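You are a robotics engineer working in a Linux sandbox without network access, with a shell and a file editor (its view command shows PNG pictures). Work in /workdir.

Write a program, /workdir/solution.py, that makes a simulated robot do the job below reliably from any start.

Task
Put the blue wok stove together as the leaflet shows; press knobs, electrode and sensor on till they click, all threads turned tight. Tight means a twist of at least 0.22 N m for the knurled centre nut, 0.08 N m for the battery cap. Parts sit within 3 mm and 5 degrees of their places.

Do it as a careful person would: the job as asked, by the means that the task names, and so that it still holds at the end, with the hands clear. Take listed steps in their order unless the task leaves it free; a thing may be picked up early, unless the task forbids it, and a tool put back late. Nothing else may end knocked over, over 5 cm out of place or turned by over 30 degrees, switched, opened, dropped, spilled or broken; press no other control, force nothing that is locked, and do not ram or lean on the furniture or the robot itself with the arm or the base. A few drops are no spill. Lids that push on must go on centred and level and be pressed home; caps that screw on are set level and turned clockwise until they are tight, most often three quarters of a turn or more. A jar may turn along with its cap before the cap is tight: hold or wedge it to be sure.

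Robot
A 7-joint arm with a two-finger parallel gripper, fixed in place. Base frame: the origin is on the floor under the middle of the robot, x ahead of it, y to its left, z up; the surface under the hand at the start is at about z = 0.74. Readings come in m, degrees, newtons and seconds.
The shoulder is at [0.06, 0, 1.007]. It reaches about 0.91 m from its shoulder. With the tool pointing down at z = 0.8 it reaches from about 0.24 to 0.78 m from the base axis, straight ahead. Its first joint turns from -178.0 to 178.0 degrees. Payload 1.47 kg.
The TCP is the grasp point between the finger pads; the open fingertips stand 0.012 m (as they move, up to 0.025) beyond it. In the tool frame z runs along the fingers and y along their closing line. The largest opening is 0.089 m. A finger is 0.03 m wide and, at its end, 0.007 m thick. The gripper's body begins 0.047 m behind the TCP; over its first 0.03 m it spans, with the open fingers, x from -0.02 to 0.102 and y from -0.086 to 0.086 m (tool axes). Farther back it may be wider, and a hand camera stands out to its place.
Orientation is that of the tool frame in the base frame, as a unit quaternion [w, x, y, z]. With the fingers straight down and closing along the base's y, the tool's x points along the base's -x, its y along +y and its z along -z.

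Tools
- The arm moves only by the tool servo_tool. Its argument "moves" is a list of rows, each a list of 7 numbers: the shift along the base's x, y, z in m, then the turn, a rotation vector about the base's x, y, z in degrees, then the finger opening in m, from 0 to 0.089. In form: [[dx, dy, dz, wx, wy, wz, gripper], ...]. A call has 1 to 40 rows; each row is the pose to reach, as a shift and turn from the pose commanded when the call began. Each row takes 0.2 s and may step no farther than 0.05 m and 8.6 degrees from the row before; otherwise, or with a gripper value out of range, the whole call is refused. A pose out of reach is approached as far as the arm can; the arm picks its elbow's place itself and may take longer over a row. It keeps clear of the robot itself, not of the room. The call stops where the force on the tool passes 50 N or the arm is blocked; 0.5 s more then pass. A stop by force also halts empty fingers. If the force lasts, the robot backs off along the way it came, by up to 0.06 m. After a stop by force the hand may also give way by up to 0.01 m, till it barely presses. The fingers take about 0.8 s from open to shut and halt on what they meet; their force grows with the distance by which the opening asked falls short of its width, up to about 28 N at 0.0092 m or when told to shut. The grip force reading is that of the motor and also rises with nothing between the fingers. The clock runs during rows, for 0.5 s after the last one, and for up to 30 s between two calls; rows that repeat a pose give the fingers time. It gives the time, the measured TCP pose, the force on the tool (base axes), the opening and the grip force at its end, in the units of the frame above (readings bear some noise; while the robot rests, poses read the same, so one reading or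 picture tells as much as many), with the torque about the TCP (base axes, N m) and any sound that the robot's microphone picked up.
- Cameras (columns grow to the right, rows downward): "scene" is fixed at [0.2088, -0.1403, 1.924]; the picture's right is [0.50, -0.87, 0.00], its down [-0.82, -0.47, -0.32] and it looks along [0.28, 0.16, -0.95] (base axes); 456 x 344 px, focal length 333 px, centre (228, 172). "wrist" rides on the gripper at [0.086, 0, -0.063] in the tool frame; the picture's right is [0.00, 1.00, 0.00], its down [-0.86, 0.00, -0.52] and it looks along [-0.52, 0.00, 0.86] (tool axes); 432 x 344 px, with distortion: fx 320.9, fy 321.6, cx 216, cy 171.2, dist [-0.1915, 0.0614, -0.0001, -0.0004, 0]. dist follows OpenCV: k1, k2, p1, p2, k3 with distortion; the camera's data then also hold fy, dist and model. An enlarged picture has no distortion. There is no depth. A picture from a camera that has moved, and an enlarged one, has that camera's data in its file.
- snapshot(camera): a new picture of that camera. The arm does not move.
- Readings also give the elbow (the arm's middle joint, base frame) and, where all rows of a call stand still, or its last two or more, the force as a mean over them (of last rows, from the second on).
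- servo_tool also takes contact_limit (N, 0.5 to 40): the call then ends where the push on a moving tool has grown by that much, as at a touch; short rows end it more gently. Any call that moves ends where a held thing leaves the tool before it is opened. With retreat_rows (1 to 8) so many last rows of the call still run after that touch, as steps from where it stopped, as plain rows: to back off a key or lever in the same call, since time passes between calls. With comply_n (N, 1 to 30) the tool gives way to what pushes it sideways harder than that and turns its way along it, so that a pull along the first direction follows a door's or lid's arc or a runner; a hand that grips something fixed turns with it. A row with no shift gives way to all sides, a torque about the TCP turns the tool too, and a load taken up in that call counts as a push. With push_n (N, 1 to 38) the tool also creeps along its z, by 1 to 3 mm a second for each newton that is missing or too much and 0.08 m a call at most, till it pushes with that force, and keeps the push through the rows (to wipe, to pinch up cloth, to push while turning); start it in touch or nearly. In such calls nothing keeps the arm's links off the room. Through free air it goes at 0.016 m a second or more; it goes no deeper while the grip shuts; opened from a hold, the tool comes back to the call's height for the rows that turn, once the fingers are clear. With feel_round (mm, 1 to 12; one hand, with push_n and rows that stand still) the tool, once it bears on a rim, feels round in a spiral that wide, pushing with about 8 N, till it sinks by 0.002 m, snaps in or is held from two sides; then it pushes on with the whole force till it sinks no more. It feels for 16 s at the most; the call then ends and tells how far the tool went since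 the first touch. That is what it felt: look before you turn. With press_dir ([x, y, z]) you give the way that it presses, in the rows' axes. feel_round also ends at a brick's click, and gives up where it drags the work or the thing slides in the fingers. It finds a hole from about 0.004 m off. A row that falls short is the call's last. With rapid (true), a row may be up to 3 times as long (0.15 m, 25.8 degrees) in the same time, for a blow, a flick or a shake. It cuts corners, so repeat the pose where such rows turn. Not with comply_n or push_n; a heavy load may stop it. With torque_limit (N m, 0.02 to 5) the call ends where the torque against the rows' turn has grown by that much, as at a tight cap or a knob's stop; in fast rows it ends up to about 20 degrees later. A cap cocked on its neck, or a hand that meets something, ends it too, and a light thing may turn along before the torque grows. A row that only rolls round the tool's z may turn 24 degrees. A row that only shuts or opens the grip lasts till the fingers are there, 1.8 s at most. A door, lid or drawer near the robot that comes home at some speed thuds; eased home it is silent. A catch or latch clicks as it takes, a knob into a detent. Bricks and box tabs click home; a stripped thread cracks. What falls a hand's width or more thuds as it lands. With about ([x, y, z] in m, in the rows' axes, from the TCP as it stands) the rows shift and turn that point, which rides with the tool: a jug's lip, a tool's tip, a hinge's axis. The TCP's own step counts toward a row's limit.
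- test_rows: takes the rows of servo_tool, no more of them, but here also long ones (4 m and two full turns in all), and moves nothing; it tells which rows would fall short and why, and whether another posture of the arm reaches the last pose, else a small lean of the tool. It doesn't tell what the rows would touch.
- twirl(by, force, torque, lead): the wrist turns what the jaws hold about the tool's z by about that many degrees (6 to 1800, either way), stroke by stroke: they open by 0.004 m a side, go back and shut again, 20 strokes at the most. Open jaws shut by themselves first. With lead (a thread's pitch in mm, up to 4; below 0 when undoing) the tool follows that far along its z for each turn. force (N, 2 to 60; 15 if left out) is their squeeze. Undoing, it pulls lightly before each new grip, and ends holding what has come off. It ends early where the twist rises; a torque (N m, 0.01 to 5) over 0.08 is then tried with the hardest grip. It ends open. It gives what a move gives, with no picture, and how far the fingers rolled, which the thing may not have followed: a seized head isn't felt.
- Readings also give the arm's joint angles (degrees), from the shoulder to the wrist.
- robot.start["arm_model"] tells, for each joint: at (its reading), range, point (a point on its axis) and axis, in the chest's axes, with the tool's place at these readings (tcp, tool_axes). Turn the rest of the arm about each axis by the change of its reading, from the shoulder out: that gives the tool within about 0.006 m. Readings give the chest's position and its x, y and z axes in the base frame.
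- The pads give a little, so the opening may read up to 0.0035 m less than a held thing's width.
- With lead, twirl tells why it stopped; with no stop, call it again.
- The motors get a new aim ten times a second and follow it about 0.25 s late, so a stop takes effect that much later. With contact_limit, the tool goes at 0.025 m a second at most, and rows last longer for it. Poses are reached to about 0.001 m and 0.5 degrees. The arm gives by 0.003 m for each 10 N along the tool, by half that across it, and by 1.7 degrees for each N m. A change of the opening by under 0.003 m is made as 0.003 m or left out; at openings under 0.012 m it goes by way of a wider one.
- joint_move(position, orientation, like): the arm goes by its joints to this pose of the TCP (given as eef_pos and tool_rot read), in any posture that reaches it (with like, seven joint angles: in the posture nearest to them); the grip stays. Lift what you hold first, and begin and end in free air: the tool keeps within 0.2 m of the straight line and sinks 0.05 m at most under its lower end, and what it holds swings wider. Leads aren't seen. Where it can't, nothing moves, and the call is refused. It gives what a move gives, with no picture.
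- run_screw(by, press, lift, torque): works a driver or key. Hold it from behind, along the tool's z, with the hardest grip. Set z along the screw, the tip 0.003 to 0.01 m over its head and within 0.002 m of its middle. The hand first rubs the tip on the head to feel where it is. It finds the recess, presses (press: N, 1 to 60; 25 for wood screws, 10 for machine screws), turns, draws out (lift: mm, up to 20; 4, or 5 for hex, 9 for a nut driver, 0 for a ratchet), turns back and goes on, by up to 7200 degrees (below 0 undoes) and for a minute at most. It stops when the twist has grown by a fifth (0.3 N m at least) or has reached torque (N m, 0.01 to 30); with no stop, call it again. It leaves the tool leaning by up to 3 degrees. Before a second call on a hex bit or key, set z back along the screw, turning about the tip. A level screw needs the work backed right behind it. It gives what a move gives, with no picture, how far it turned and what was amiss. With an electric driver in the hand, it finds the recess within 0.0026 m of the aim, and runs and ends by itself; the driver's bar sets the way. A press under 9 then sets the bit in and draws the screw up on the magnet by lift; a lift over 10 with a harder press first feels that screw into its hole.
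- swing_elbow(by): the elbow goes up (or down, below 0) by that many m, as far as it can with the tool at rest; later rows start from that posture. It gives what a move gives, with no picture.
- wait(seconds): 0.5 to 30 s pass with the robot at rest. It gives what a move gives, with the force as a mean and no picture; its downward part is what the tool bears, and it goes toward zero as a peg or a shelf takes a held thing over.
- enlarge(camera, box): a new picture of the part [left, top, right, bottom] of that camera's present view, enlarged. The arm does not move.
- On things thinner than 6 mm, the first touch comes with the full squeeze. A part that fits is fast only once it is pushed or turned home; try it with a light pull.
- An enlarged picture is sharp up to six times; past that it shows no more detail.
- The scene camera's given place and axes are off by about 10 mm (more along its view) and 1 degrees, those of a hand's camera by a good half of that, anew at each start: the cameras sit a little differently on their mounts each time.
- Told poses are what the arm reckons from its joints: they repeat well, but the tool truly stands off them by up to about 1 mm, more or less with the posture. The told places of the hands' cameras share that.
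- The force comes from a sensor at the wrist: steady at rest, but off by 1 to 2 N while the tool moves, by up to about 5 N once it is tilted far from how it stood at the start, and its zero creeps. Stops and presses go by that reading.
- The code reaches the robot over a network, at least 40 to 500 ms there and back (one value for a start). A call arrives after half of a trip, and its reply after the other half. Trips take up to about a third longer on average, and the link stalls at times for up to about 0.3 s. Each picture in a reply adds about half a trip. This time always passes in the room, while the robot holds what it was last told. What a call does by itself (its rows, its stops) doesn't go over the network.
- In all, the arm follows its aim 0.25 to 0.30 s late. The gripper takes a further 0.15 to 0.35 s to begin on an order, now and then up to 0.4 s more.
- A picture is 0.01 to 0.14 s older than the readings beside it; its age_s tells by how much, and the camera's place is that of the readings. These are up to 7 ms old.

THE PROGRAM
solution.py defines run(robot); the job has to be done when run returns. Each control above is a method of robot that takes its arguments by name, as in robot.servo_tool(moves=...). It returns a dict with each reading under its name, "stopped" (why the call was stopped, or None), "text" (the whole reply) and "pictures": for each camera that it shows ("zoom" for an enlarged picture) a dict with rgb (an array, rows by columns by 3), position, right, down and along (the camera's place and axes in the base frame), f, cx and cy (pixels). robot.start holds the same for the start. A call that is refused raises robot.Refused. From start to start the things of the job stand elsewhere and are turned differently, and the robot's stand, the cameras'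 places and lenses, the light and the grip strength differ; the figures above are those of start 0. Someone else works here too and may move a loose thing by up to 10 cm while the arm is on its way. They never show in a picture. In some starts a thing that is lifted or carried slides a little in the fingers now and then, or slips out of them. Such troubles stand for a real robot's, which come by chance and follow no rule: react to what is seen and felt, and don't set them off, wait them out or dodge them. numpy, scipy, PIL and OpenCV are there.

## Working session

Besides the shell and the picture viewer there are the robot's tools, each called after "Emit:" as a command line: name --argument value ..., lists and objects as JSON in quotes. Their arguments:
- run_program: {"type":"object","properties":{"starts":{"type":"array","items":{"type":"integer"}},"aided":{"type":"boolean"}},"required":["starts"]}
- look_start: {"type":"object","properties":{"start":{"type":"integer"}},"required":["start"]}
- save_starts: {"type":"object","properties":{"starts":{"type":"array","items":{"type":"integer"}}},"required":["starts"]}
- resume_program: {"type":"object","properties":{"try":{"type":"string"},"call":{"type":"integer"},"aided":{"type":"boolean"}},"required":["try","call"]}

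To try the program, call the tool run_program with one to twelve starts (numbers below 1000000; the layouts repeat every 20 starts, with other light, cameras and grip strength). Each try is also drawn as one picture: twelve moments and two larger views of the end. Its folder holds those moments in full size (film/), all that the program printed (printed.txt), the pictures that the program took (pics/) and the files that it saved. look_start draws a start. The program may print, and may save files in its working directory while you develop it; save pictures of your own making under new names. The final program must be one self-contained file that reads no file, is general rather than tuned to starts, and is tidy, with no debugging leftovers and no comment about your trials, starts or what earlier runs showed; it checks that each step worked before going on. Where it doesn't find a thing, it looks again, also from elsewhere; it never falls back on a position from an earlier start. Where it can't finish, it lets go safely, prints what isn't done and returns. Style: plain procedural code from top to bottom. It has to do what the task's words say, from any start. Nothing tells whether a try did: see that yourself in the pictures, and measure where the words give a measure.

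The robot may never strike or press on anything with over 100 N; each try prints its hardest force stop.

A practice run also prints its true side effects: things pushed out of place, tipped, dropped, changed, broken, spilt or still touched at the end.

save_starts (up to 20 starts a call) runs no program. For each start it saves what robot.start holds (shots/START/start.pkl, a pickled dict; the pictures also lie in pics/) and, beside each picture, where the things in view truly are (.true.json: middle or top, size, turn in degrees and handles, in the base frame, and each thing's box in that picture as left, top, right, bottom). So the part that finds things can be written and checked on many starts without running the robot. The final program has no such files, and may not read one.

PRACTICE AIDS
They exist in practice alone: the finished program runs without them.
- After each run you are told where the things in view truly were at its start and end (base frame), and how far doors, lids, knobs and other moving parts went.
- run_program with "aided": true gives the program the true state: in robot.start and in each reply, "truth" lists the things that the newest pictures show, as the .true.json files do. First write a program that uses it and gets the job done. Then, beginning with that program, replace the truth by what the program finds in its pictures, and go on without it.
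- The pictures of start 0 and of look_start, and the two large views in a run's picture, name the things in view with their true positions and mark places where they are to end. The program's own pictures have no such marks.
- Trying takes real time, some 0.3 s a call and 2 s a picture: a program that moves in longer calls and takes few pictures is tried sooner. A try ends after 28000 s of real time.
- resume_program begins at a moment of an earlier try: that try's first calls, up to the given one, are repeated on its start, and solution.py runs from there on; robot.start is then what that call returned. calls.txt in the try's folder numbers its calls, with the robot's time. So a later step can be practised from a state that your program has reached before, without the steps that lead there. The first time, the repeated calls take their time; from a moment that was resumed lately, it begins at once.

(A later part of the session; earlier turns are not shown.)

```bash
cd /workdir && cat src/p4_survey.py
```

```text
# ---------------------------------------------------------------------------------------------
# Finding the things, and how the camera sits on the hand
# ---------------------------------------------------------------------------------------------

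FOUND = 0.35
ALL_ROUND = np.arange(0, 360, 8)
ON_TABLE = pose((0, 0, TABLE))
LOOSE_KINDS = ["shield", "pan", "burner", "large ring", "small ring", "knob", "nut", "collar",
               "battery", "burner cap", "battery cap"]
COPIES = {"knob": 3, "support": 4}


def names_of(kind):
    return [f"{kind} {n + 1}" for n in range(COPIES[kind])] if kind in COPIES else [kind]


def kind_of(name):
    return name.rstrip(" 0123456789")


def remember(name, frame):
    state.things[name] = SimpleNamespace(form=SHAPES[kind_of(name)], frame=frame)


def neighbours(name, frame):
    """The other known things that may hide some of a thing at a pose."""
    radius = SHAPES[kind_of(name)].radius
    return [(thing.form, thing.frame) for key, thing in state.things.items()
            if key not in (name, "leaflet")
            and length((thing.frame - frame)[:2, 3]) < thing.form.radius + radius + 110]


def from_above(place, distance=580):
    """Four pictures of the table round a place, or none if the arm cannot get there."""
    angle = bearing(place)
    if not swing(viewpoint([*place[:2], TABLE], distance, angle + 180, 31.2)):
        return []
    return quarter_pictures()


def table_bearing():
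    """The direction of the blue things in the scene camera's picture."""
    picture = state.robot.snapshot(camera="scene")["pictures"]["scene"]
    shot = new_shot(picture, np.eye(4), wood_tint([picture]))
    places = grid(spread(900, 8), spread(900, 8), [TABLE])
    places = places[np.abs(length(places[:, :2] - SHOULDER[:2]) - 525) < 275]
    places = places[in_picture(shot, project(shot, places))]
    blue = places[sample(shot.paints[BLUE], project(shot, places)[:, None])[:, 0] > 128]
    return float(np.median([bearing(place) for place in blue])) if len(blue) else 0.0


def survey(middle, turns=(-54, -18, 18, 54), radius=520):
    """Sets of pictures from a row of places over the table."""
    views = [from_above(SHOULDER + radius * towards(middle + angle)) for angle in turns]
    return [view for view in views if view]


def stove_in(shots, guess):
    """The stove's pose as one view shows it, free to lean and rise, and its agreement."""
    form = SHAPES["stove"]
    frame, _ = settle(form, guess, shots, (), 24, 3, (-6, -3, 0, 3, 6))
    frame = fit(form, frame, shots, (10, 10, 15, 1, 1, 2), reaches=(12, 8, 4))
    return frame, float(agreement(form, frame, shots)[0])


def find_stove(views):
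    """The stove's rough pose in a survey, or None."""
    form = SHAPES["stove"]
    shots = [shot for view in views for shot in view]
    for guess in likely_poses(form, ON_TABLE, ALL_ROUND, shots, 3, SHOULDER, 850):
        view = min(views, key=lambda view: length((view[0].camera - guess)[:2, 3]))
        frame, score = stove_in(view, guess)
        trace('stove', vec(frame), score)  #DBG
        if score > 0.45:
            return pose((*frame[:2, 3], TABLE), heading(frame[:3, 0]))
    return None


def calibrate(views, guess):
    """Find how the camera sits on the hand from views of the stove; gives the stove's pose."""
    form = SHAPES["stove"]
    corners = grid((-150, 100), (-100, 100), [55])
    seen = []
    for view in views:
        if visible_share(view, form, guess) > 0.7:
            frame, score = stove_in(view, guess)
            trace('  view', vec(frame), score)  #DBG
            if score > 0.45:
                seen.append((view, apply(inverse(view[0].camera) @ frame, corners)))
    if len(seen) < 3:
        return None

    def misfits(change):
        stove = apply(guess @ step([*change[:2], 0, 0, 0, change[2]]), corners)
        gaps = [apply(view[0].told @ step(change[3:]), points) - stove for view, points in seen]
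        return np.r_[np.ravel(gaps), change[3:] / [4, 4, 8, 0.7, 0.7, 0.7]]

    change = least_squares(misfits, np.zeros(9), loss="soft_l1").x
    shots = [shot for view, _ in seen for shot in view]
    for shot in shots:
        shot.camera = shot.told @ step(change[3:])
    frame = fit(form, guess @ step([*change[:2], 0, 0, 0, change[2]]), shots, (5, 5, 0, 0, 0, 2),
                reaches=(6, 4, 3, 2), camera_freedom=(5, 5, 9, 1, 1, 1))
    state.calibration = inverse(shots[0].told) @ shots[0].camera
    for view in views:
        for shot in view:
            shot.camera = shot.told @ state.calibration
    trace('calibrated', change[3:], vec(state.calibration), vec(frame), agreement(form, frame, shots))  #DBG
    return frame if agreement(form, frame, shots)[0] > 0.5 else None


def visible_share(shots, form, frame):
    points = apply(frame, form.hull[some(len(form.hull), 200)])
    return np.any([visible(shot, points, ()) for shot in shots], 0).mean()


def views_round(stove):
    """Sets of close pictures of the stove from four sides."""
    middle = apply(stove, [-35, 0, 50])
    views = []
    for roll in (45, 135, 225, 315):
        if swing(viewpoint(middle, 310, bearing(middle) + roll, 0)):
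            views.append([ready(picture) for picture in quarter_pictures()])
    return views


def unoccupied(name, frame):
    """Whether no other known thing stands where a thing is thought to be."""
    form = SHAPES[kind_of(name)]
    cloud = cloud_without(name)
    cloud = apply(inverse(frame), cloud[cloud[:, 2] < TABLE + 60])
    low, high = form.hull.min(0) * 0.65, form.hull.max(0) * 0.65
    return not ((cloud[:, :2] > low[:2]) & (cloud[:, :2] < high[:2])).all(1).any()


def standing_poses(name, shots):
    """The poses, best first, at which pictures show a thing standing on the table."""
    kind = kind_of(name)
    form = SHAPES[kind]
    yaws = {"rack": ALL_ROUND, "holder": ALL_ROUND[ALL_ROUND < 180]}.get(kind, [0])
    half, spacing = (8, 2) if form.radius < 50 else (12, 3) if len(yaws) > 1 else (24, 3)
    found = []
    for guess in likely_poses(form, ON_TABLE, yaws, shots, 8 if form.radius < 50 else 5, SHOULDER, 950):
        if unoccupied(name, guess):
            frame, score = settle(form, guess, shots, neighbours(name, guess), half, spacing,
                                  (0,) if len(yaws) == 1 else (-6, -3, 0, 3, 6))
            if score > FOUND and unoccupied(name, frame):
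                found.append((score, frame))
                if score > 0.65:
                    break
    trace('  found', name, [(vec(frame)[[0, 1, 5]], round(score, 2)) for score, frame in found])  #DBG
    return [frame for _, frame in sorted(found, key=lambda item: -item[0])]


def find_supports(shots, names):
    """Find which way round the rack stands, and the supports that are in it."""
    rack, form = state.things["rack"], SHAPES["support"]
    ways = []
    for frame in (rack.frame, rack.frame @ pose((-44, 0, 0), 180)):
        found = []
        for place in RACK_PLACES:
            others = [(rack.form, frame)] + [(form, frame @ p) for p in RACK_PLACES if p is not place]
            found.append(settle(form, frame @ place, shots, others, 4, 1.3, (-1.5, 1.5)))
        ways.append((frame, sorted(found, key=lambda item: -item[1])[:len(names)]))
    rack.frame, found = max(ways, key=lambda way: sum(score for _, score in way[1]))
    found.sort(key=lambda item: length(item[0][:2, 3] - SHOULDER[:2]))
    for name, (frame, score) in zip(names, found):
        trace('  found', name, vec(frame)[[0, 1, 5]], round(score, 2))  #DBG
        if score > 0.25:
            remember(name, frame)


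def find_probes(shots, names):
    """Find the holes of the holder in which the electrode and the sensor stand."""
    holder = state.things["holder"]
    for name in names:
        frame, score = max((settle(SHAPES[name], holder.frame @ place, shots, [(holder.form, holder.frame)], 3, 1)
                            for place in HOLDER_PLACES), key=lambda item: item[1])
        trace('  found', name, vec(frame)[[0, 1, 5]], round(score, 2))  #DBG
        if score > 0.3:
            remember(name, frame)


def find_leaflet(shots):
    stove = state.things["stove"].frame[:3, 3]
    form, behind = SHAPES["leaflet"], stove + 270 * towards(bearing(stove))
    for guess in likely_leaflet_poses(shots, bearing(stove) + spread(48, 3), behind, 260):
        frame = fit(form, guess, shots, (20, 20, 0, 0, 0, 5), reaches=(20, 12, 6, 3))
        if agreement(form, frame, shots)[0] > 0.5:
            remember("leaflet", frame)
            trace('  found leaflet', vec(frame)[[0, 1, 5]])  #DBG
            return


def missing(kind=None):
    """The things, or those of one kind, whose places are not known."""
    return [name for name in ["leaflet", "rack", "holder", *PLACES]
            if name not in state.things and kind in (None, kind_of(name))]


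def find_stand(name, kinds, find_contents, shots):
    """Find the rack or the holder, which is known by its contents, and find those."""
    wanted = sum((missing(kind) for kind in kinds), [])
    if name in state.things and wanted:
        find_contents(shots, wanted)
    elif name not in state.things:
        for frame in standing_poses(name, shots):
            remember(name, frame)
            find_contents(shots, wanted)
            if not wanted or any(content in state.things for content in wanted):
                break
            del state.things[name]


def find_things(shots):
    """Search pictures for the things whose places are not known."""
    if missing("leaflet"):
        find_leaflet(shots)
    find_stand("rack", ["support"], find_supports, shots)
    find_stand("holder", SOCKETS, find_probes, shots)
    for kind in LOOSE_KINDS:
        for name in missing(kind):
            for frame in standing_poses(name, shots)[:1]:
                remember(name, frame)


SURVEYS = (((-54, -18, 18, 54), 520), ((-72, -36, 0, 36, 72), 450), ((-45, -10, 25, 60), 570))


def look_over_table():
    """Find the stove, calibrate the camera on it, and find all the other things."""
    move(raised(state.hand, max(0, TABLE + 380 - state.hand[2, 3])))
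    state.middle = table_bearing()
    views = []
    for turns, radius in SURVEYS:
        pictures = survey(state.middle, turns, radius)
        if not views:
            state.wood = wood_tint(sum(pictures, []))
        views += [[ready(picture) for picture in view] for view in pictures]
        if "stove" not in state.things:
            stove = find_stove(views)
            if stove is not None:
                stove = calibrate(views + views_round(stove), stove)
            if stove is None:
                continue
            remember("stove", stove)
        find_things(sum(views, []))
        if not missing():
            break
    state.table_top = cv2.convexHull(np.float32([thing.frame[:2, 3] for thing in state.things.values()]))


def forget_what_has_moved(shots):
    """Forget the loose things that pictures should show where they were, but do not."""
    for name, thing in list(state.things.items()):
        if name not in ("stove", "leaflet", *state.fitted) and visible_share(shots, thing.form, thing.frame) > 0.8:
            frame, score = settle(thing.form, thing.frame, shots, neighbours(name, thing.frame), 3, 1)
            if score < 0.25:
                trace('  MOVED', name, round(score, 2))  #DBG
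                del state.things[name]


def locate(name):
    """See to it that a part's place is known: look where it was last, then everywhere."""
    if name in state.things:
        return True
    state.asked = WIDE_OPEN
    rise_clear()
    places = [] if state.last_seen is None else [state.last_seen]
    places += [SHOULDER + radius * towards(state.middle + angle) for turns, radius in SURVEYS[:2] for angle in turns]
    for place in places:
        radius = np.clip(length(place[:2] - SHOULDER[:2]), 380, 600)
        shots = [ready(picture) for picture in from_above(SHOULDER + radius * towards(bearing(place)), 520)]
        if shots:
            forget_what_has_moved(shots)
            find_things(shots)
        if name in state.things:
            return True
    raise Stop(name)  #DBG
    return False
```

```bash
cd /workdir && grep -n -A22 "== large ring" runs/014_start7/trace.txt | cut -c1-260; echo; grep -n -A45 "== nut" runs/014_start2/trace.txt | cut -c1-220
```

```text
84:== large ring 401.7
85-  plan large ring [0.0, -1.0, 0.0, 180.0, 175.0, 25.0, 4.5] 6.9
86-   travel at 165 16
87-  hover [-0.22  0.59  0.  ] 0.75 TRUE [0.69 0.55 0.  ] tilt 0 z [0, 26]
88-  down [-0.48  0.45  0.67  0.    0.   -0.25] [0.  0.5 0.3]
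89-  shut 16.0 [-0.3  0.7  0.7]
90-  held [ 0.27 -0.47] free [-0.08  0.06  0.12 -0.02 -0.27  0.02] 0.66
91-   travel at 171 15
92-   stopped: stopped in row 18: the force on the tool passed its limit at 67 N (the readings are from after the stop); the commanded pose is now the measured one [ 0.  -1.3  0.5]
93-   NOT ARRIVED [ 16.66 -47.26 -24.37   3.14   3.62  -5.07] [11.9, -5.1, 4.3, 129.3, 3.9, 51.8, 2.7] clock: 419.4
94-eef_pos: [0.4862, 0.1331, 0.9345]
95-tool_rot: [-0.029, 0.994, 0.098, 0.03]
96-ft_force: [0.0, -1.3, 0.5]
97-wrist_torque: [0.03, -0.03, 0.0]
98-width: 0.0
99-grasp_force: 22.0
100-joint angles: [11.9, -5.1, 4.3, 129.3, 3.9, 51.8, 2.7]
101-elbow: [0.0852, 0.0091, 1.303]
102-joints allow a turn about the tool's z of: [170.0, -180.0]
103-chest position: [0.0002, -0.0005, 1.0071]
104-chest axes: [[1.0, -0.0003, -0.0001], [0.0003, 1.0, 0.0003], [0.0001, -0.0003, 1.0]]
105-stops so far: 1, the hardest at 67 N
106-stopped in row 18: the force on the tool passed its limit at 67 N (the readings are from after the stop); the commanded pose is now the measured one

70:== nut 136.2
71-  plan nut [0.0, 0.0, 0.0, 178.0, 243.0, 25.0, 4.9] 7.5
72-   travel at 145 15
73-  hover [0.52 0.29 0.  ] 0.57 TRUE [-0.48 -0.13 -0.5 ] tilt 0 z [0, 21]
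74-  down [ 0.25 -0.61  0.32  0.06 -0.41  0.19] [0.2 0.1 0.2]
75-  shut 31.6 [-0.1 -0.1  0.3]
76-  held [0.47 0.17] free [ 0.37  0.03 -0.32  0.08  0.1   0.  ] 0.49
77-   travel at 153 19
78-  stove [-0.19 -0.18  0.04] 0.65
79-  slide [-0.78 -0.05  0.43  0.04 -1.28 -0.02] 0.54 0.54 TRUE [1.61 0.29 0.51] tilt 1 z [126, 148]
80-  lowered [0 0 0] [-1.67  0.44] -1.1 [-1.1 -1.3 -4.1]
81-  screwed 2200 0 [ 0.1 -0.2  0.2]
82-  stove [-0.41 -0.03  0.08] 0.64
83-  ended [-0.52 -0.05  0.01] 0.3 0.38 TRUE [ 0.29 -0.48 -0.5 ] tilt 0 z [95, 116]
84-  plan nut [0.0, 0.0, 0.0, 178.0, 243.0, 7.3, 4.9] 9.0
85-   travel at 165 12
86-  hover [0.02 0.17 0.  ] 0.64 TRUE [ 0.67 -0.54 -0.51] tilt 0 z [95, 116]
87-  down [ 0.05 -0.    0.12  0.11  0.06  0.28] [-0.1 -0.4  0.2]
88-  shut 31.6 [-0.1 -0.4  0.3]
89-  held [ 0.2  -0.19] free [ 0.35  0.01 -0.35  0.2   0.3   0.  ] 0.49
90-  plan nut [0.0, 0.0, 0.0, 178.0, 243.0, 7.2, 4.9] 9.1
91-   travel at 165 1
92-  hover [-4.38  0.7   0.  ] 0.51 TRUE [ 3.02 -4.04  5.49] tilt 0 z [100, 121]
93-  down [-0.15  0.51 -0.06  0.11  0.06  0.28] [ 0.  -0.4  0.1]
94-  shut 31.3 [-2.1 -1.7  0.5]
95-  held [-2.37 -1.45] free [ 6.58 -0.76 -4.79 -0.01 -0.73  0.02] 0.5
96-  plan nut [0.0, 0.0, 0.0, 178.0, 243.0, 7.1, 4.9] 9.1
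97-   travel at 166 1
98-  hover [2.69 1.81 0.  ] 0.49 TRUE [ 2.54 -4.03  5.49] tilt 0 z [100, 121]
99-  down [ 0.42  0.39  0.75 -0.15  0.04  0.18] [-0.1 -0.5  0.2]
100-  shut 31.3 [-1.5 -2.   0.2]
101-  held [-2.85 -0.01] free [ 6.61  1.25 -4.64  0.01 -0.64 -0.05] 0.5
102-  plan nut [0.0, 0.0, 0.0, 168.0, 243.0, 7.2, 4.9] 9.1
103-   travel at 166 2
104-  hover [2.94 0.94 0.  ] 0.5 TRUE [ 1.78 -4.57  5.49] tilt 0 z [100, 121]
105-  down [-0.47 -0.08  0.39  0.44 -0.13  0.38] [-0.1 -0.1  0.2]
106-  shut 33.2 [-2.1 -1.7  0.6]
107-  held [-1.   -1.43] free [ 4.98 -0.61 -4.6   0.05 -1.23  0.02] 0.47
108-END 512.1 cpu 36
```

View /workdir/tmp/a.png

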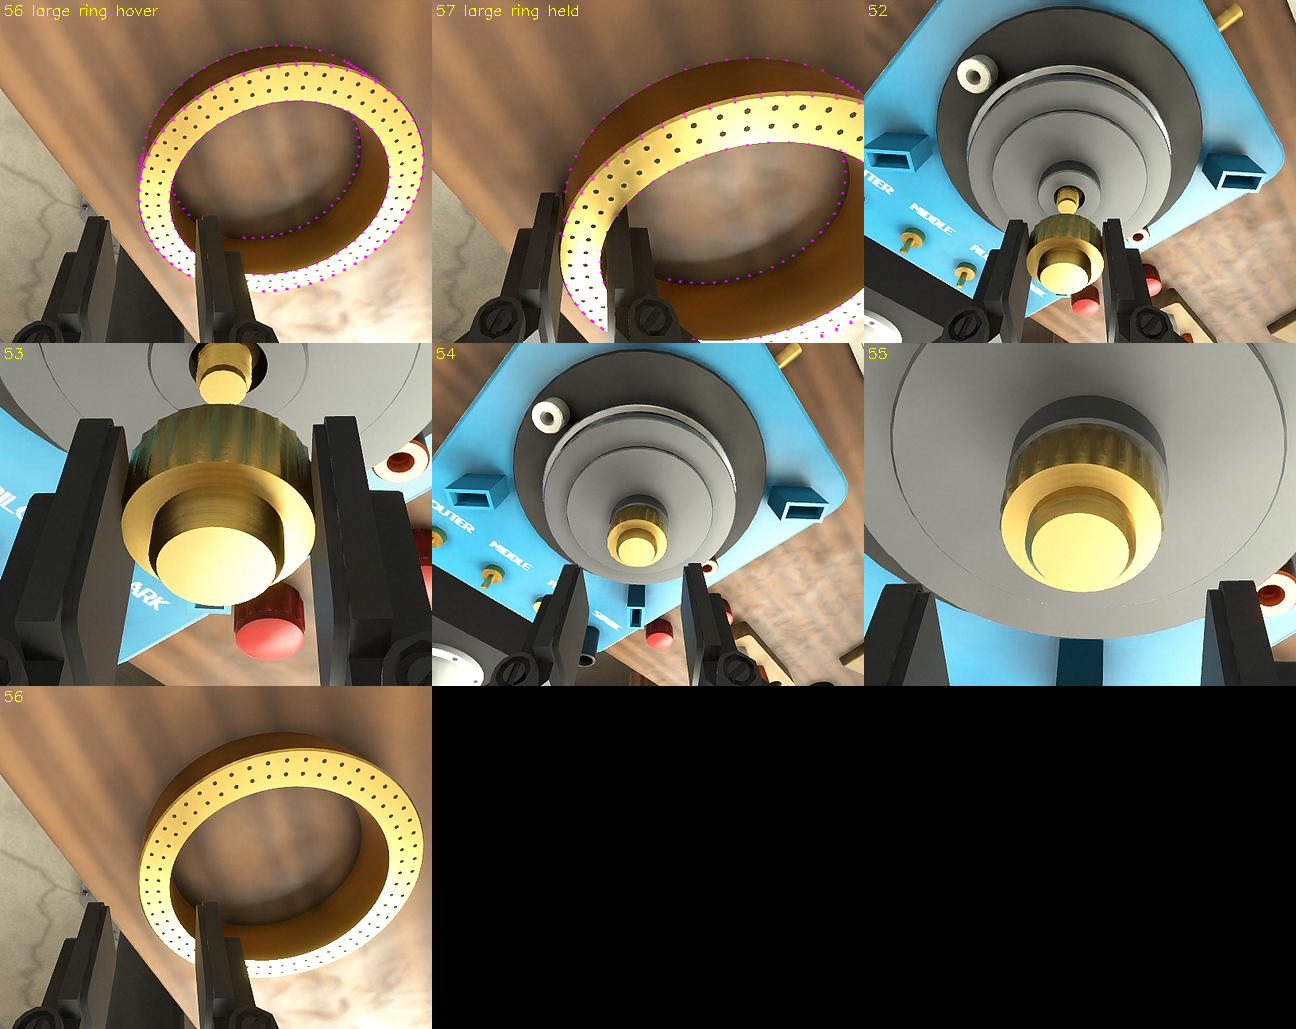

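```bash
cd /workdir && ls runs/014_start7 runs/014_start7/film; grep -n "" runs/014_start7/calls.txt | awk -F: '$1>1' | grep -n -B8 -A3 "67 N" | cut -c1-260 | head -40; head -5 runs/014_start7/calls.txt | cut -c1-200
```

```text
runs/014_start7:
calls.txt
film
film.png
log.pkl
pics
printed.txt
solution.py
trace.txt

runs/014_start7/film:
00_0s.png
01_21s.png
02_67s.png
03_89s.png
04_113s.png
05_141s.png
06_167s.png
07_227s.png
08_272s.png
09_320s.png
10_402s.png
11_451s.png
1 1.2 s servo_tool
2 1.2 s snapshot
3 5.1 s joint_move
4 5.2 s enlarge
5 5.2 s enlarge
```

```bash
cd /workdir && grep -n "twirl" runs/014_start2/calls.txt | cut -c1-250 | head -30; echo; grep -n "twirl" runs/014_start1/calls.txt | cut -c1-250 | sed -n '1,2p;12,18p'
```

```text
117:117 168.0 s twirl
122:122 182.6 s twirl
127:127 197.2 s twirl
132:132 212.1 s twirl
135:135 225.3 s twirl
140:140 240.2 s twirl
145:145 255.1 s twirl
150:150 270.0 s twirl
155:155 285.1 s twirl
158:158 298.2 s twirl
163:163 313.1 s twirl
168:168 328.2 s twirl
173:173 342.9 s twirl
178:178 357.5 s twirl
183:183 372.3 s twirl
188:188 386.9 s twirl
193:193 401.5 s twirl
198:198 416.6 s twirl
203:203 431.3 s twirl
208:208 446.2 s twirl

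128:128 231.8 s twirl
133:133 248.6 s twirl
183:183 415.4 s twirl
188:188 432.1 s twirl
193:193 448.6 s twirl
198:198 471.9 s twirl
203:203 490.8 s twirl
460:460 1006.9 s twirl
465:465 1023.6 s twirl
```

```bash
cd /workdir && sed -n 100,125p runs/014_start2/calls.txt | tr '\n' ';'; echo; sed -n 208,240p runs/014_start2/calls.txt | tr '\n' ';'; echo; grep -n -A3 "== large" runs/014_start7/trace.txt | head -2; awk '$2>400 && $2<425' runs/014_start7/calls.txt | tr '\n' ';'; ls dev; cat dev/build.py; grep -h -A12 "== nut" runs/014_start{1,3,4,5,7,8,9}/trace.txt | grep -E "slide|lowered|screwed" | cut -c1-150
```

```text
100 136.6 s enlarge;101 141.2 s servo_tool;102 141.3 s enlarge;103 142.6 s servo_tool;104 143.5 s servo_tool;105 144.5 s servo_tool;106 146.3 s servo_tool;107 148.2 s servo_tool;108 148.2 s enlarge;109 150.3 s servo_tool;110 155.6 s servo_tool;111 155.7 s enlarge;112 156.1 s enlarge;113 157.2 s servo_tool;114 158.2 s servo_tool;115 159.2 s servo_tool;116 160.5 s servo_tool;117 168.0 s twirl;118 169.2 s servo_tool;119 173.2 s servo_tool;120 174.2 s servo_tool;121 175.1 s servo_tool;122 182.6 s twirl;123 183.8 s servo_tool;124 187.8 s servo_tool;125 188.7 s servo_tool;
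208 446.2 s twirl;209 447.4 s servo_tool;210 451.3 s servo_tool;211 452.3 s servo_tool;212 453.2 s servo_tool;213 454.0 s servo_tool;214 455.6 s servo_tool;215 455.7 s enlarge;216 455.9 s enlarge;217 459.4 s servo_tool;218 459.5 s enlarge;219 460.6 s servo_tool;220 461.5 s servo_tool;221 462.5 s servo_tool;222 464.3 s servo_tool;223 465.6 s servo_tool;224 465.7 s enlarge;225 466.9 s servo_tool;226 467.7 s servo_tool;227 469.3 s servo_tool;228 470.9 s servo_tool;229 472.5 s servo_tool;230 472.5 s enlarge;231 473.6 s servo_tool;232 474.6 s servo_tool;233 475.6 s servo_tool;234 477.3 s servo_tool;235 479.2 s servo_tool;236 479.2 s enlarge;237 480.6 s servo_tool;238 481.4 s servo_tool;239 482.6 s servo_tool;240 484.1 s servo_tool;
84:== large ring 401.7
85-  plan large ring [0.0, -1.0, 0.0, 180.0, 175.0, 25.0, 4.5] 6.9
194 400.2 s servo_tool;195 401.7 s servo_tool;196 401.8 s enlarge;197 402.0 s enlarge;198 407.0 s servo_tool;199 407.0 s enlarge;200 408.1 s servo_tool;201 409.0 s servo_tool;202 410.0 s servo_tool;203 411.8 s servo_tool;204 413.1 s servo_tool;205 413.2 s enlarge;206 415.3 s servo_tool;207 419.4 s servo_tool;208 419.5 s snapshot;209 421.2 s servo_tool;210 422.7 s joint_move;211 422.7 s enlarge;212 422.8 s enlarge;213 422.9 s enlarge;214 422.9 s enlarge;build.py
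kept.py
lib0.py
m1.py
m2.py
m3.py
m4.py
m5.py
m6.py
m7.py
m8.py
met.py
mont.py
off.py
plans.py
sum.py
tr.sh
import sys,glob,re
src=''.join(open(p).read() for p in sorted(glob.glob('/workdir/src/p[0-9]*.py')))
if len(sys.argv)>1 and sys.argv[1]=='final':
    src=''.join(l for l in src.splitlines(True) if '#DBG' not in l)
else:
    src+=open('/workdir/src/dbg.py').read()
    for extra in sys.argv[1:]: src+=open(extra).read()
src=re.sub(r'\n{4,}','\n\n\n',src)
compile(src,'solution.py','exec')
open('/workdir/solution.py','w').write(src); print(len(src.splitlines()),'lines')
  slide [-0.1  -0.02  0.07  0.01 -0.21 -0.01] 0.5 0.49 TRUE [ 1.02 -1.56  0.74] tilt 0 z [125, 146]
  lowered [0 0 0] [0.77 0.17] -1.0 [ 1.2  0.7 -0.4]
  screwed 1545 2 [0.  0.  0.2]
  slide [-0.14 -0.    0.09  0.03 -0.56 -0.01] 0.54 0.54 TRUE [-0.05 -0.12 -0.38] tilt 0 z [126, 147]
  lowered [0 0 0] [-0.11 -0.39] -0.5 [-0.4  0.4  0.4]
  screwed 1573 2 [ 0.2  0.2 -0.1]
  slide [-0.23 -0.1   0.1   0.03 -0.84 -0.01] 0.51 0.5 TRUE [-1.08 -1.21 -0.04] tilt 0 z [125, 147]
  lowered [0 0 0] [0.18 0.41] -0.1 [0.  0.1 0.2]
  screwed 1564 2 [-0.2  0.   0. ]
  slide [-0.08  0.04  0.04 -0.06 -0.22 -0.01] 0.54 0.54 TRUE [-1.3  -0.4   0.22] tilt 0 z [127, 148]
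  lowered [0 0 0] [ 0.38 -0.43] -0.6 [-0.8  0.4 -0.3]
  screwed 1567 2 [ 0.   0.1 -0.2]
  slide [-0.2  -0.01  0.12  0.   -0.33 -0.02] 0.56 0.56 TRUE [0.18 0.19 0.02] tilt 1 z [126, 148]
  lowered [0 0 0] [-0.37  0.21] -0.2 [-0.1 -0.1  0.4]
  screwed 1546 2 [-0.1  0.4  0.3]
  slide [-0.02 -0.03 -0.03  0.06 -0.23 -0.  ] 0.54 0.55 TRUE [0.33 0.78 0.46] tilt 0 z [125, 146]
  lowered [0 0 0] [-0.32  0.45] -1.0 [-0.5 -0.7  0.2]
  screwed 1549 2 [-0.2 -0.1  0. ]
  slide [-0.16 -0.01  0.12  0.08 -0.26 -0.03] 0.34 0.36 TRUE [-0.16 -0.14 -0.35] tilt 0 z [125, 147]
  lowered [0 0 0] [1.01 0.43] -0.1 [0.3 0.1 0.3]
  screwed 1548 2 [-0.2 -0.2  0.2]
```

```bash
cd /workdir && cat > solution.py <<'EOF'
import numpy as np
def show(tag, r):
    print(tag, r['eef_pos'], r['tool_rot'], r['ft_force'], r['wrist_torque'], r['width'], r['stopped'])
    print('   ', [l for l in r['text'].split('\n')[-4:] if 'chest' not in l and 'joints allow' not in l])
def nut(robot):
    r = robot.snapshot(camera='wrist')
    print('   ', [t for t in r['truth'] if 'nut' in t['name']])
def run(robot):
    show('start', robot.start); nut(robot)
    r = robot.twirl(by=110, force=20, torque=0.32, lead=2); show('twirl', r); nut(robot)
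    r = robot.twirl(by=110, force=20, torque=0.32, lead=2); show('twirl', r); nut(robot)
    r = robot.twirl(by=440, force=20, torque=0.32, lead=2); show('twirl', r); nut(robot)
EOF
```

```text
(no output)
```

Emit:
resume_program --try "014_start2" --call 116 --aided true

```text
start 2: the program ran to its end; ended at 213 s after 7 calls; force stops 0; side effects: none; picture: runs/015_start2/film.png
truly, at the start (base frame, m): wok stove body middle [0.45, -0.35, 0.792], turned -139.0 degrees; drip pan middle [0.512, -0.09, 0.749], turned -141.0 degrees; air collar middle [0.649, -0.3, 0.749], turned 51.0 degrees; burner body middle [0.347, -0.573, 0.754], turned -136.0 degrees; large flame ring middle [0.688, 0.072, 0.753], turned 36.0 degrees; small flame ring middle [0.593, -0.227, 0.75], turned -141.0 degrees; burner cap middle [0.128, -0.535, 0.748], turned 72.0 degrees; wind shield middle [0.757, -0.146, 0.77], turned 54.0 degrees; pan support middle [0.319, -0.68, 0.803], turned -45.0 degrees; pan support middle [0.294, -0.705, 0.803], turned -45.0 degrees; pan support middle [0.268, -0.731, 0.803], turned -45.0 degrees; pan support middle [0.242, -0.756, 0.803], turned -45.0 degrees; knurled centre nut middle [0.034, -0.578, 0.75], turned 23.0 degrees; battery cap middle [0.154, -0.665, 0.757], turned -58.0 degrees; valve knob middle [0.066, -0.438, 0.751], turned -68.0 degrees; valve knob middle [0.361, -0.103, 0.751], turned 167.0 degrees
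truly, at the end (base frame, m): wok stove body middle [0.45, -0.35, 0.792], turned -139.0 degrees; drip pan middle [0.467, -0.37, 0.795], turned -160.0 degrees; burner body middle [0.467, -0.37, 0.821], turned -112.0 degrees; large flame ring middle [0.688, 0.072, 0.753], turned 36.0 degrees; small flame ring middle [0.593, -0.227, 0.75], turned -141.0 degrees; burner cap middle [0.128, -0.535, 0.748], turned 72.0 degrees; wind shield middle [0.757, -0.146, 0.77], turned 54.0 degrees; pan support middle [0.319, -0.68, 0.803], turned -45.0 degrees; pan support middle [0.294, -0.705, 0.803], turned -45.0 degrees; pan support middle [0.268, -0.731, 0.803], turned -45.0 degrees; pan support middle [0.242, -0.756, 0.803], turned -45.0 degrees; knurled centre nut middle [0.467, -0.37, 0.845], turned -166.0 degrees; battery cap middle [0.154, -0.665, 0.757], turned -58.0 degrees; valve knob middle [0.066, -0.438, 0.751], turned -68.0 degrees; valve knob middle [0.361, -0.103, 0.751], turned 167.0 degrees; valve knob middle [0.274, -0.479, 0.751], turned 153.0 degrees
start [0.4663, -0.3699, 0.8691] [-0.003, 0.983, 0.185, 0.007] [-1.1, -1.3, -4.1] [-0.1, 0.07, 0.0] 0.0313 stopped in row 4: the force on the tool changed by as much as was asked; the commanded pose now lies on the row's line, as far along as the tool got
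    ["stopped in row 4: the force on the tool changed by as much as was asked; the commanded pose now lies on the row's line, as far along as the tool got"]
    [{'name': 'knurled centre nut', 'centre': [0.467, -0.37, 0.853], 'size': [0.034, 0.034, 0.021], 'yaw': 134.0, 'tilt': 0, 'foot_top_z': [0.843, 0.864]}]
twirl [0.4722, -0.3688, 0.8708] [-0.006, 0.713, -0.701, 0.005] [0.4, 0.1, 0.1] [-0.01, 0.06, 0.0] 0.0481 None
    ['fingers rolled: 110.0', 'strokes: 2']
    [{'name': 'knurled centre nut', 'centre': [0.477, -0.37, 0.85], 'size': [0.034, 0.034, 0.021], 'yaw': 27.0, 'tilt': 27, 'foot_top_z': [0.83, 0.87]}]
twirl [0.4665, -0.3688, 0.8734] [0.008, 0.163, 0.987, 0.003] [0.5, -0.1, 0.0] [0.01, 0.07, 0.0] 0.0451 None
    ['fingers rolled: 110.0', 'strokes: 2']
    [{'name': 'knurled centre nut', 'centre': [0.467, -0.37, 0.845], 'size': [0.034, 0.034, 0.021], 'yaw': -86.0, 'tilt': 0, 'foot_top_z': [0.835, 0.856]}]
twirl [0.4662, -0.369, 0.875] [0.009, -0.645, 0.764, -0.011] [0.0, -0.2, 0.1] [0.03, 0.0, 0.01] 0.0327 None
    ['fingers rolled: 440.0', 'strokes: 4']
    [{'name': 'knurled centre nut', 'centre': [0.467, -0.37, 0.845], 'size': [0.034, 0.034, 0.021], 'yaw': -166.0, 'tilt': 0, 'foot_top_z': [0.835, 0.856]}]
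```

```bash
cd /workdir && cat > solution.py <<'EOF'
import numpy as np
def show(tag, r):
    print(tag, r['eef_pos'], r['tool_rot'], r['ft_force'], r['wrist_torque'], r['width'], r['stopped'], r['joint angles'][-1], [l for l in r['text'].split('\n')[-3:] if 'strokes' in l or 'heard' in l or 'sound' in l])
def nut(robot):
    r = robot.snapshot(camera='wrist')
    print('   ', [(t['centre'], t['yaw'], t['tilt']) for t in r['truth'] if 'nut' in t['name']])
def run(robot):
    show('start', robot.start); nut(robot)
    show('wait', robot.wait(seconds=1)); nut(robot)
    for i in range(5):
        r = robot.servo_tool(moves=[[0,0,0,0,0,-8,0],[0,0,0,0,0,-16,0]]); show('roll', r); nut(robot)
    r = robot.servo_tool(moves=[[0,0,0,0,0,0,0.042]]); show('open', r); nut(robot)
EOF
```

```text
(no output)
```

Emit:
resume_program --try "014_start2" --call 116 --aided true

```text
start 2: the program ran to its end; ended at 169 s after 15 calls; force stops 0; side effects: none; picture: runs/016_start2/film.png
truly, at the start (base frame, m): wok stove body middle [0.45, -0.35, 0.792], turned -139.0 degrees; drip pan middle [0.512, -0.09, 0.749], turned -141.0 degrees; air collar middle [0.649, -0.3, 0.749], turned 51.0 degrees; burner body middle [0.347, -0.573, 0.754], turned -136.0 degrees; large flame ring middle [0.688, 0.072, 0.753], turned 36.0 degrees; small flame ring middle [0.593, -0.227, 0.75], turned -141.0 degrees; burner cap middle [0.128, -0.535, 0.748], turned 72.0 degrees; wind shield middle [0.757, -0.146, 0.77], turned 54.0 degrees; pan support middle [0.319, -0.68, 0.803], turned -45.0 degrees; pan support middle [0.294, -0.705, 0.803], turned -45.0 degrees; pan support middle [0.268, -0.731, 0.803], turned -45.0 degrees; pan support middle [0.242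, -0.756, 0.803], turned -45.0 degrees; knurled centre nut middle [0.034, -0.578, 0.75], turned 23.0 degrees; battery cap middle [0.154, -0.665, 0.757], turned -58.0 degrees; valve knob middle [0.066, -0.438, 0.751], turned -68.0 degrees; valve knob middle [0.361, -0.103, 0.751], turned 167.0 degrees
truly, at the end (base frame, m): wok stove body middle [0.451, -0.35, 0.792], turned -139.0 degrees; drip pan middle [0.467, -0.37, 0.795], turned -160.0 degrees; burner body middle [0.467, -0.369, 0.821], turned -112.0 degrees; large flame ring middle [0.688, 0.072, 0.753], turned 36.0 degrees; small flame ring middle [0.593, -0.227, 0.75], turned -141.0 degrees; burner cap middle [0.128, -0.535, 0.748], turned 72.0 degrees; wind shield middle [0.757, -0.146, 0.77], turned 54.0 degrees; pan support middle [0.319, -0.68, 0.803], turned -45.0 degrees; pan support middle [0.294, -0.705, 0.803], turned -45.0 degrees; pan support middle [0.268, -0.731, 0.803], turned -45.0 degrees; pan support middle [0.242, -0.756, 0.803], turned -45.0 degrees; knurled centre nut middle [0.468, -0.37, 0.853], turned 54.0 degrees; battery cap middle [0.154, -0.665, 0.757], turned -58.0 degrees; valve knob middle [0.066, -0.438, 0.751], turned -68.0 degrees; valve knob middle [0.361, -0.103, 0.751], turned 167.0 degrees; valve knob middle [0.274, -0.479, 0.751], turned 153.0 degrees
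start [0.4663, -0.3699, 0.8691] [-0.003, 0.983, 0.185, 0.007] [-1.1, -1.3, -4.1] [-0.1, 0.07, 0.0] 0.0313 stopped in row 4: the force on the tool changed by as much as was asked; the commanded pose now lies on the row's line, as far along as the tool got -62.2 []
    [([0.467, -0.37, 0.853], 134.0, 0)]
wait [0.4674, -0.369, 0.8707] [-0.003, 0.983, 0.185, 0.007] [-0.6, -1.4, -0.7] [-0.03, 0.01, -0.01] 0.0316 None -62.1 []
    [([0.468, -0.369, 0.854], 135.0, 1)]
roll [0.4674, -0.369, 0.8705] [-0.002, 0.999, 0.045, 0.007] [-0.3, -0.7, -0.8] [-0.05, 0.04, 0.0] 0.0316 None -46.6 []
    [([0.468, -0.37, 0.854], 119.0, 1)]
roll [0.4673, -0.3688, 0.8708] [0.001, 0.995, -0.095, 0.008] [0.4, 0.0, -0.6] [0.0, 0.05, 0.0] 0.0316 None -31.0 []
    [([0.468, -0.37, 0.855], 103.0, 1)]
roll [0.4674, -0.3688, 0.8708] [0.001, 0.973, -0.231, 0.007] [0.4, 0.0, -0.8] [-0.02, 0.07, 0.0] 0.0316 None -15.7 []
    [([0.468, -0.37, 0.855], 87.0, 1)]
roll [0.4675, -0.3689, 0.8705] [0.003, 0.931, -0.365, 0.007] [0.2, -0.1, -0.6] [0.0, 0.04, 0.01] 0.0316 None -0.1 []
    [([0.468, -0.37, 0.854], 71.0, 1)]
roll [0.4674, -0.3688, 0.8703] [0.003, 0.872, -0.489, 0.006] [0.2, 0.1, -0.8] [-0.02, 0.03, 0.0] 0.0316 None 15.1 []
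    [([0.468, -0.37, 0.854], 55.0, 1)]
open [0.4677, -0.3689, 0.8705] [0.004, 0.872, -0.49, 0.007] [0.4, 0.0, 0.1] [-0.01, 0.05, 0.0] 0.0421 None 15.2 []
    [([0.468, -0.37, 0.853], 54.0, 0)]
```

```bash
cd /workdir && cat > solution.py <<'EOF'
import numpy as np
def show(tag, r):
    print(tag, r['eef_pos'], r['ft_force'], r['wrist_torque'], r['width'], r['stopped'], end=' ')
def ring(robot):
    r = robot.snapshot(camera='wrist')
    print([(t['centre'], t['tilt'], t['foot_top_z']) for t in r['truth'] if 'large' in t['name']])
def run(robot):
    show('start', robot.start); ring(robot)
    for i in range(3):
        r = robot.servo_tool(moves=[[0,0,0.033,0,0,0,0]]); show('up', r); ring(robot)
    for i in range(6):
        r = robot.servo_tool(moves=[[0,-0.016,0,0,0,0,0],[0,-0.05,0,0,0,0,0]]); show('side', r); ring(robot)
        if i == 1: break
    show('wait', robot.wait(seconds=2)); ring(robot)
EOF
```

```text
(no output)
```

Emit:
resume_program --try "014_start7" --call 206 --aided true

```text
start 7: the program ran to its end; ended at 423 s after 13 calls; force stops 0; side effects: none; picture: runs/017_start7/film.png
truly, at the start (base frame, m): wok stove body middle [0.455, 0.032, 0.792], turned -89.0 degrees; drip pan middle [0.344, 0.257, 0.749], turned -102.0 degrees; air collar middle [0.52, 0.2, 0.749], turned 27.0 degrees; burner body middle [0.552, -0.195, 0.754], turned -78.0 degrees; large flame ring middle [0.357, 0.502, 0.753], turned -164.0 degrees; small flame ring middle [0.664, 0.215, 0.75], turned 6.0 degrees; wind shield middle [0.557, 0.417, 0.77], turned -96.0 degrees; igniter battery middle [0.712, -0.352, 0.765], turned -124.0 degrees; pan support middle [0.555, -0.35, 0.803], turned 18.0 degrees; pan support middle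 [0.566, -0.384, 0.803], turned 18.0 degrees; pan support middle [0.577, -0.418, 0.803], turned 18.0 degrees; pan support middle [0.589, -0.453, 0.803], turned 18.0 degrees; spark electrode middle [0.421, -0.219, 0.776], turned -94.0 degrees; flame sensor middle [0.417, -0.269, 0.776], turned -94.0 degrees; valve knob middle [0.355, -0.141, 0.751], turned 37.0 degrees; valve knob middle [0.43, -0.156, 0.751], turned -70.0 degrees
truly, at the end (base frame, m): wok stove body middle [0.454, 0.032, 0.792], turned -89.0 degrees; drip pan middle [0.48, 0.032, 0.795], turned -126.0 degrees; burner body middle [0.481, 0.032, 0.821], turned -52.0 degrees; large flame ring middle [0.34, 0.506, 0.753], turned -164.0 degrees; small flame ring middle [0.664, 0.215, 0.75], turned 6.0 degrees; burner cap middle [0.446, -0.413, 0.748], turned -136.0 degrees; wind shield middle [0.557, 0.417, 0.77], turned -96.0 degrees; igniter battery middle [0.712, -0.352, 0.765], turned -124.0 degrees; pan support middle [0.555, -0.35, 0.803], turned 18.0 degrees; pan support middle [0.566, -0.384, 0.803], turned 18.0 degrees; pan support middle [0.577, -0.418, 0.803], turned 18.0 degrees; pan support middle [0.589, -0.453, 0.803], turned 18.0 degrees; knurled centre nut middle [0.48, 0.032, 0.845], turned 71.0 degrees; battery cap middle [0.333, -0.361, 0.757], turned 79.0 degrees; valve knob middle [0.355, -0.141, 0.751], turned 37.0 degrees; valve knob middle [0.43, -0.156, 0.751], turned -70.0 degrees
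start [0.3084, 0.524, 0.8065] [0.2, 0.2, -3.4] [0.05, 0.2, 0.01] 0.016 None [([0.356, 0.501, 0.788], 0, [0.774, 0.801])]
up [0.3085, 0.5232, 0.8381] [-0.9, 0.1, -1.3] [-0.05, -0.05, 0.01] 0.0224 None [([0.345, 0.507, 0.777], 25, [0.73, 0.825])]
up [0.3089, 0.5238, 0.8477] [0.1, 0.1, 0.1] [-0.02, 0.02, 0.02] 0.0 stopped in row 1: the held thing left the tool; the commanded pose is now the measured one [([0.34, 0.506, 0.753], 0, [0.74, 0.766])]
up [0.3089, 0.5229, 0.8806] [0.3, 0.2, -0.2] [-0.04, 0.05, 0.02] 0.0 None [([0.34, 0.506, 0.753], 0, [0.74, 0.766])]
side [0.3091, 0.4734, 0.8808] [0.0, 0.3, 0.0] [-0.05, 0.0, 0.02] 0.0 None [([0.34, 0.506, 0.753], 0, [0.74, 0.766])]
side [0.3091, 0.4234, 0.8809] [0.1, 0.3, 0.2] [-0.05, 0.02, 0.0] 0.0 None [([0.34, 0.506, 0.753], 0, [0.74, 0.766])]
wait [0.309, 0.4236, 0.8807] [0.0, 0.3, 0.1] [-0.04, 0.01, 0.0] 0.0 None [([0.34, 0.506, 0.753], 0, [0.74, 0.766])]
```

```bash
cd /workdir && for s in 1 3 4 5 8 9; do echo "-- $s"; awk '/== support 1/{f=1} /== battery /{f=0} f' runs/014_start$s/trace.txt | grep -E "ended|lowered" | cut -c1-140; done | head -90
```

```text
-- 1
  lowered [0 0 0] [0.29 0.15] 0.6 [ 0.6 -0.2  1.1]
  ended [ 0.4   0.78 -0.79] 0.5 0.76 TRUE [ 1.22 -2.56 -0.35] tilt 0 z [40, 143]
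  lowered [0 0 0] [-0.09 -0.49] 0.1 [0.3 0.  1.1]
  ended [-0.59 -0.27 -2.12] 0.9 0.77 TRUE [ 0.17 -1.21 -0.35] tilt 0 z [40, 143]
  lowered [0 0 0] [0.13 0.09] 0.4 [ 0.4 -0.6  0.8]
  ended [ 1.38 -1.38 -1.96] 3.0 0.79 TRUE [ 2.64 -2.54 -0.35] tilt 3 z [37, 145]
  lowered [0 0 0] [ 0.76 -0.01] -2.0 [-0.8 -0.2  3.6]
  ended [-0.88 -0.58 -1.77] 0.8 0.75 TRUE [ 0.44 -1.79 -0.35] tilt 0 z [40, 143]
  lowered [0 0 0] [-0.46  0.06] -0.9 [-0.2 -0.4  0.6]
  ended [-1.2   0.82 -1.95] 0.2 0.77 TRUE [ 0.83 -1.44 -0.35] tilt 0 z [40, 143]
-- 3
  lowered [0 0 0] [ 0.31 -0.05] 0.2 [0.1 0.1 0.4]
  ended [-0.05  0.88 -0.58] 0.7 0.77 TRUE [-0.4   0.91 -0.35] tilt 0 z [40, 143]
  lowered [0 0 0] [-0.2  0.3] -0.2 [ 0.3  0.2 -0.2]
  ended [-0.81 -1.21 -2.76] 0.7 0.8 TRUE [-0.54  0.21 -0.35] tilt 0 z [40, 143]
  lowered [0 0 0] [-0.46 -0.32] -3.1 [-0.4  1.6  0.1]
  ended [ 0.16 -0.8  -2.37] 0.8 0.79 TRUE [ 0.39 -0.1  -0.35] tilt 0 z [40, 143]
  lowered [0 0 0] [-0.24  0.64] -0.6 [0.1 0.6 0.4]
  ended [ 0.07  0.15 -1.22] 0.6 0.73 TRUE [ 0.46  0.85 -0.35] tilt 0 z [40, 143]
  lowered [0 0 0] [-0.29  0.1 ] -0.1 [0.  0.3 0.1]
  ended [-0.37  1.11 -1.35] 0.6 0.78 TRUE [ 0.73  0.77 -0.35] tilt 0 z [40, 143]
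-- 4
  lowered [0 0 0] [0.43 0.67] -0.3 [-0.3 -0.3  0.3]
  ended [ 0.6   0.64 -1.49] 0.5 0.77 TRUE [ 0.09 -1.81 -0.35] tilt 0 z [40, 143]
  lowered [0 0 0] [ 0.94 -0.67] 0.1 [-0.6 -0.1  0.5]
  ended [-1.37 -1.01 -2.17] 0.3 0.77 TRUE [-1.19 -2.06 -0.35] tilt 0 z [40, 143]
  lowered [0 0 0] [-0.46 -0.61] -2.0 [-0.6  1.  -0.3]
  ended [-0.84  1.7  -2.99] 2.7 0.78 TRUE [ 0.35 -0.26 -0.35] tilt 3 z [37, 145]
  lowered [0 0 0] [-0.81 -0.37] -2.7 [-0.8  3.   0.6]
  ended [-0.8  -1.01 -2.78] 0.4 0.76 TRUE [ 0.3  -2.01 -0.35] tilt 0 z [40, 143]
  lowered [0 0 0] [ 0.57 -0.16] -2.9 [-0.5 -0.1  1.4]
  ended [-0.98 -0.56 -2.38] 0.3 0.76 TRUE [ 0.09 -2.02 -0.35] tilt 0 z [40, 143]
  lowered [0 0 0] [0.52 0.5 ] 29.9 [-1.   0.2  0.7]
  lowered [3 0 0] [-0.4  -0.01] 4.7 [-0.4 -0.8  0.8]
  ended [-1.   -2.27 -2.7 ] 3.3 0.79 TRUE [-0.46 -3.71 -0.35] tilt 4 z [37, 145]
  lowered [0 0 0] [ 0.91 -0.27] -2.0 [-0.5 -0.7  0.6]
  ended [-1.58  0.74 -2.62] 0.7 0.77 TRUE [-0.34 -0.76 -0.35] tilt 0 z [40, 143]
  lowered [0 0 0] [ 0.44 -0.4 ] -2.7 [-1.2 -0.8  2.9]
  ended [-1.77  0.82 -2.59] 0.6 0.78 TRUE [-0.78 -0.58 -0.35] tilt 0 z [40, 143]
  lowered [0 0 0] [ 0.39 -0.3 ] -2.8 [-0.8  0.1  2.6]
  ended [-1.67  0.68 -2.7 ] 0.7 0.77 TRUE [-0.69 -1.75 -0.35] tilt 0 z [40, 143]
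  lowered [0 0 0] [ 0.23 -0.85] -2.6 [-2.1  0.2  3.3]
  ended [-1.22  0.79 -2.8 ] 0.6 0.77 TRUE [ 0.54 -0.82 -0.35] tilt 0 z [40, 143]
-- 5
  lowered [0 0 0] [-0.38  0.19] -0.7 [0.1 0.6 0.2]
  ended [-0.84  1.41 -0.91] 0.7 0.75 TRUE [-2.76  0.97 -0.35] tilt 0 z [40, 143]
  lowered [0 0 0] [ 0.41 -0.08] -0.2 [-0.2  0.4  0. ]
  ended [ 0.35 -0.24 -1.17] 0.4 0.76 TRUE [-1.14  0.32 -0.35] tilt 0 z [40, 143]
  lowered [0 0 0] [-0.22 -0.2 ] -0.3 [-0.3  0.1  0.2]
  ended [-0.59 -0.76 -1.24] 0.4 0.75 TRUE [-1.97 -0.14 -0.35] tilt 0 z [40, 143]
  lowered [0 0 0] [ 0.05 -0.36] -0.1 [-0.3  0.   0.2]
  ended [-0.19  0.18 -1.02] 0.7 0.72 TRUE [-1.26  0.28 -0.35] tilt 0 z [40, 143]
-- 8
  lowered [0 0 0] [0.43 0.6 ] -0.1 [-0.6  0.1 -0.1]
  ended [-0.02  0.74 -0.42] 0.4 0.74 TRUE [-0.34  1.32 -0.35] tilt 0 z [40, 143]
  lowered [0 0 0] [ 0.43 -0.08] 0.2 [-0.4  0.1 -0.1]
  ended [-1.14 -0.4  -1.91] 0.6 0.78 TRUE [ 0.15 -0.12 -0.35] tilt 0 z [40, 143]
  lowered [0 0 0] [0.3  0.48] -0.0 [-0.5  0.2 -0.3]
  ended [-0.42 -0.03 -1.3 ] 0.8 0.75 TRUE [ 0.08  0.16 -0.35] tilt 0 z [40, 143]
  lowered [0 0 0] [-0.83 -0.76] -0.3 [-0.1  0.3  0. ]
  ended [-0.39  0.96 -1.6 ] 0.5 0.78 TRUE [ 0.35 -0.12 -0.35] tilt 0 z [40, 143]
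-- 9
  lowered [0 0 0] [0.28 0.32] -0.4 [ 0.1 -0.4  0.3]
  ended [-0.02  0.74 -1.45] 0.2 0.76 TRUE [ 0.47 -0.71 -0.35] tilt 0 z [40, 143]
  lowered [0 0 0] [ 0.34 -0.49] 0.2 [0.3 0.1 0.6]
  ended [-0.22 -1.22 -1.61] 0.7 0.8 TRUE [-0.58 -1.58 -0.35] tilt 0 z [40, 143]
  lowered [0 0 0] [0.36 0.29] -0.1 [ 0.7 -0.3  0.2]
  ended [-0.58 -0.19 -2.04] 0.7 0.77 TRUE [ 0.17 -0.3  -0.35] tilt 0 z [40, 143]
  lowered [0 0 0] [-0.28 -0.12] -0.1 [ 0.1 -0.3  0.7]
  ended [-0.89  0.28 -2.39] 0.3 0.75 TRUE [ 0.65 -1.13 -0.35] tilt 0 z [40, 143]
```

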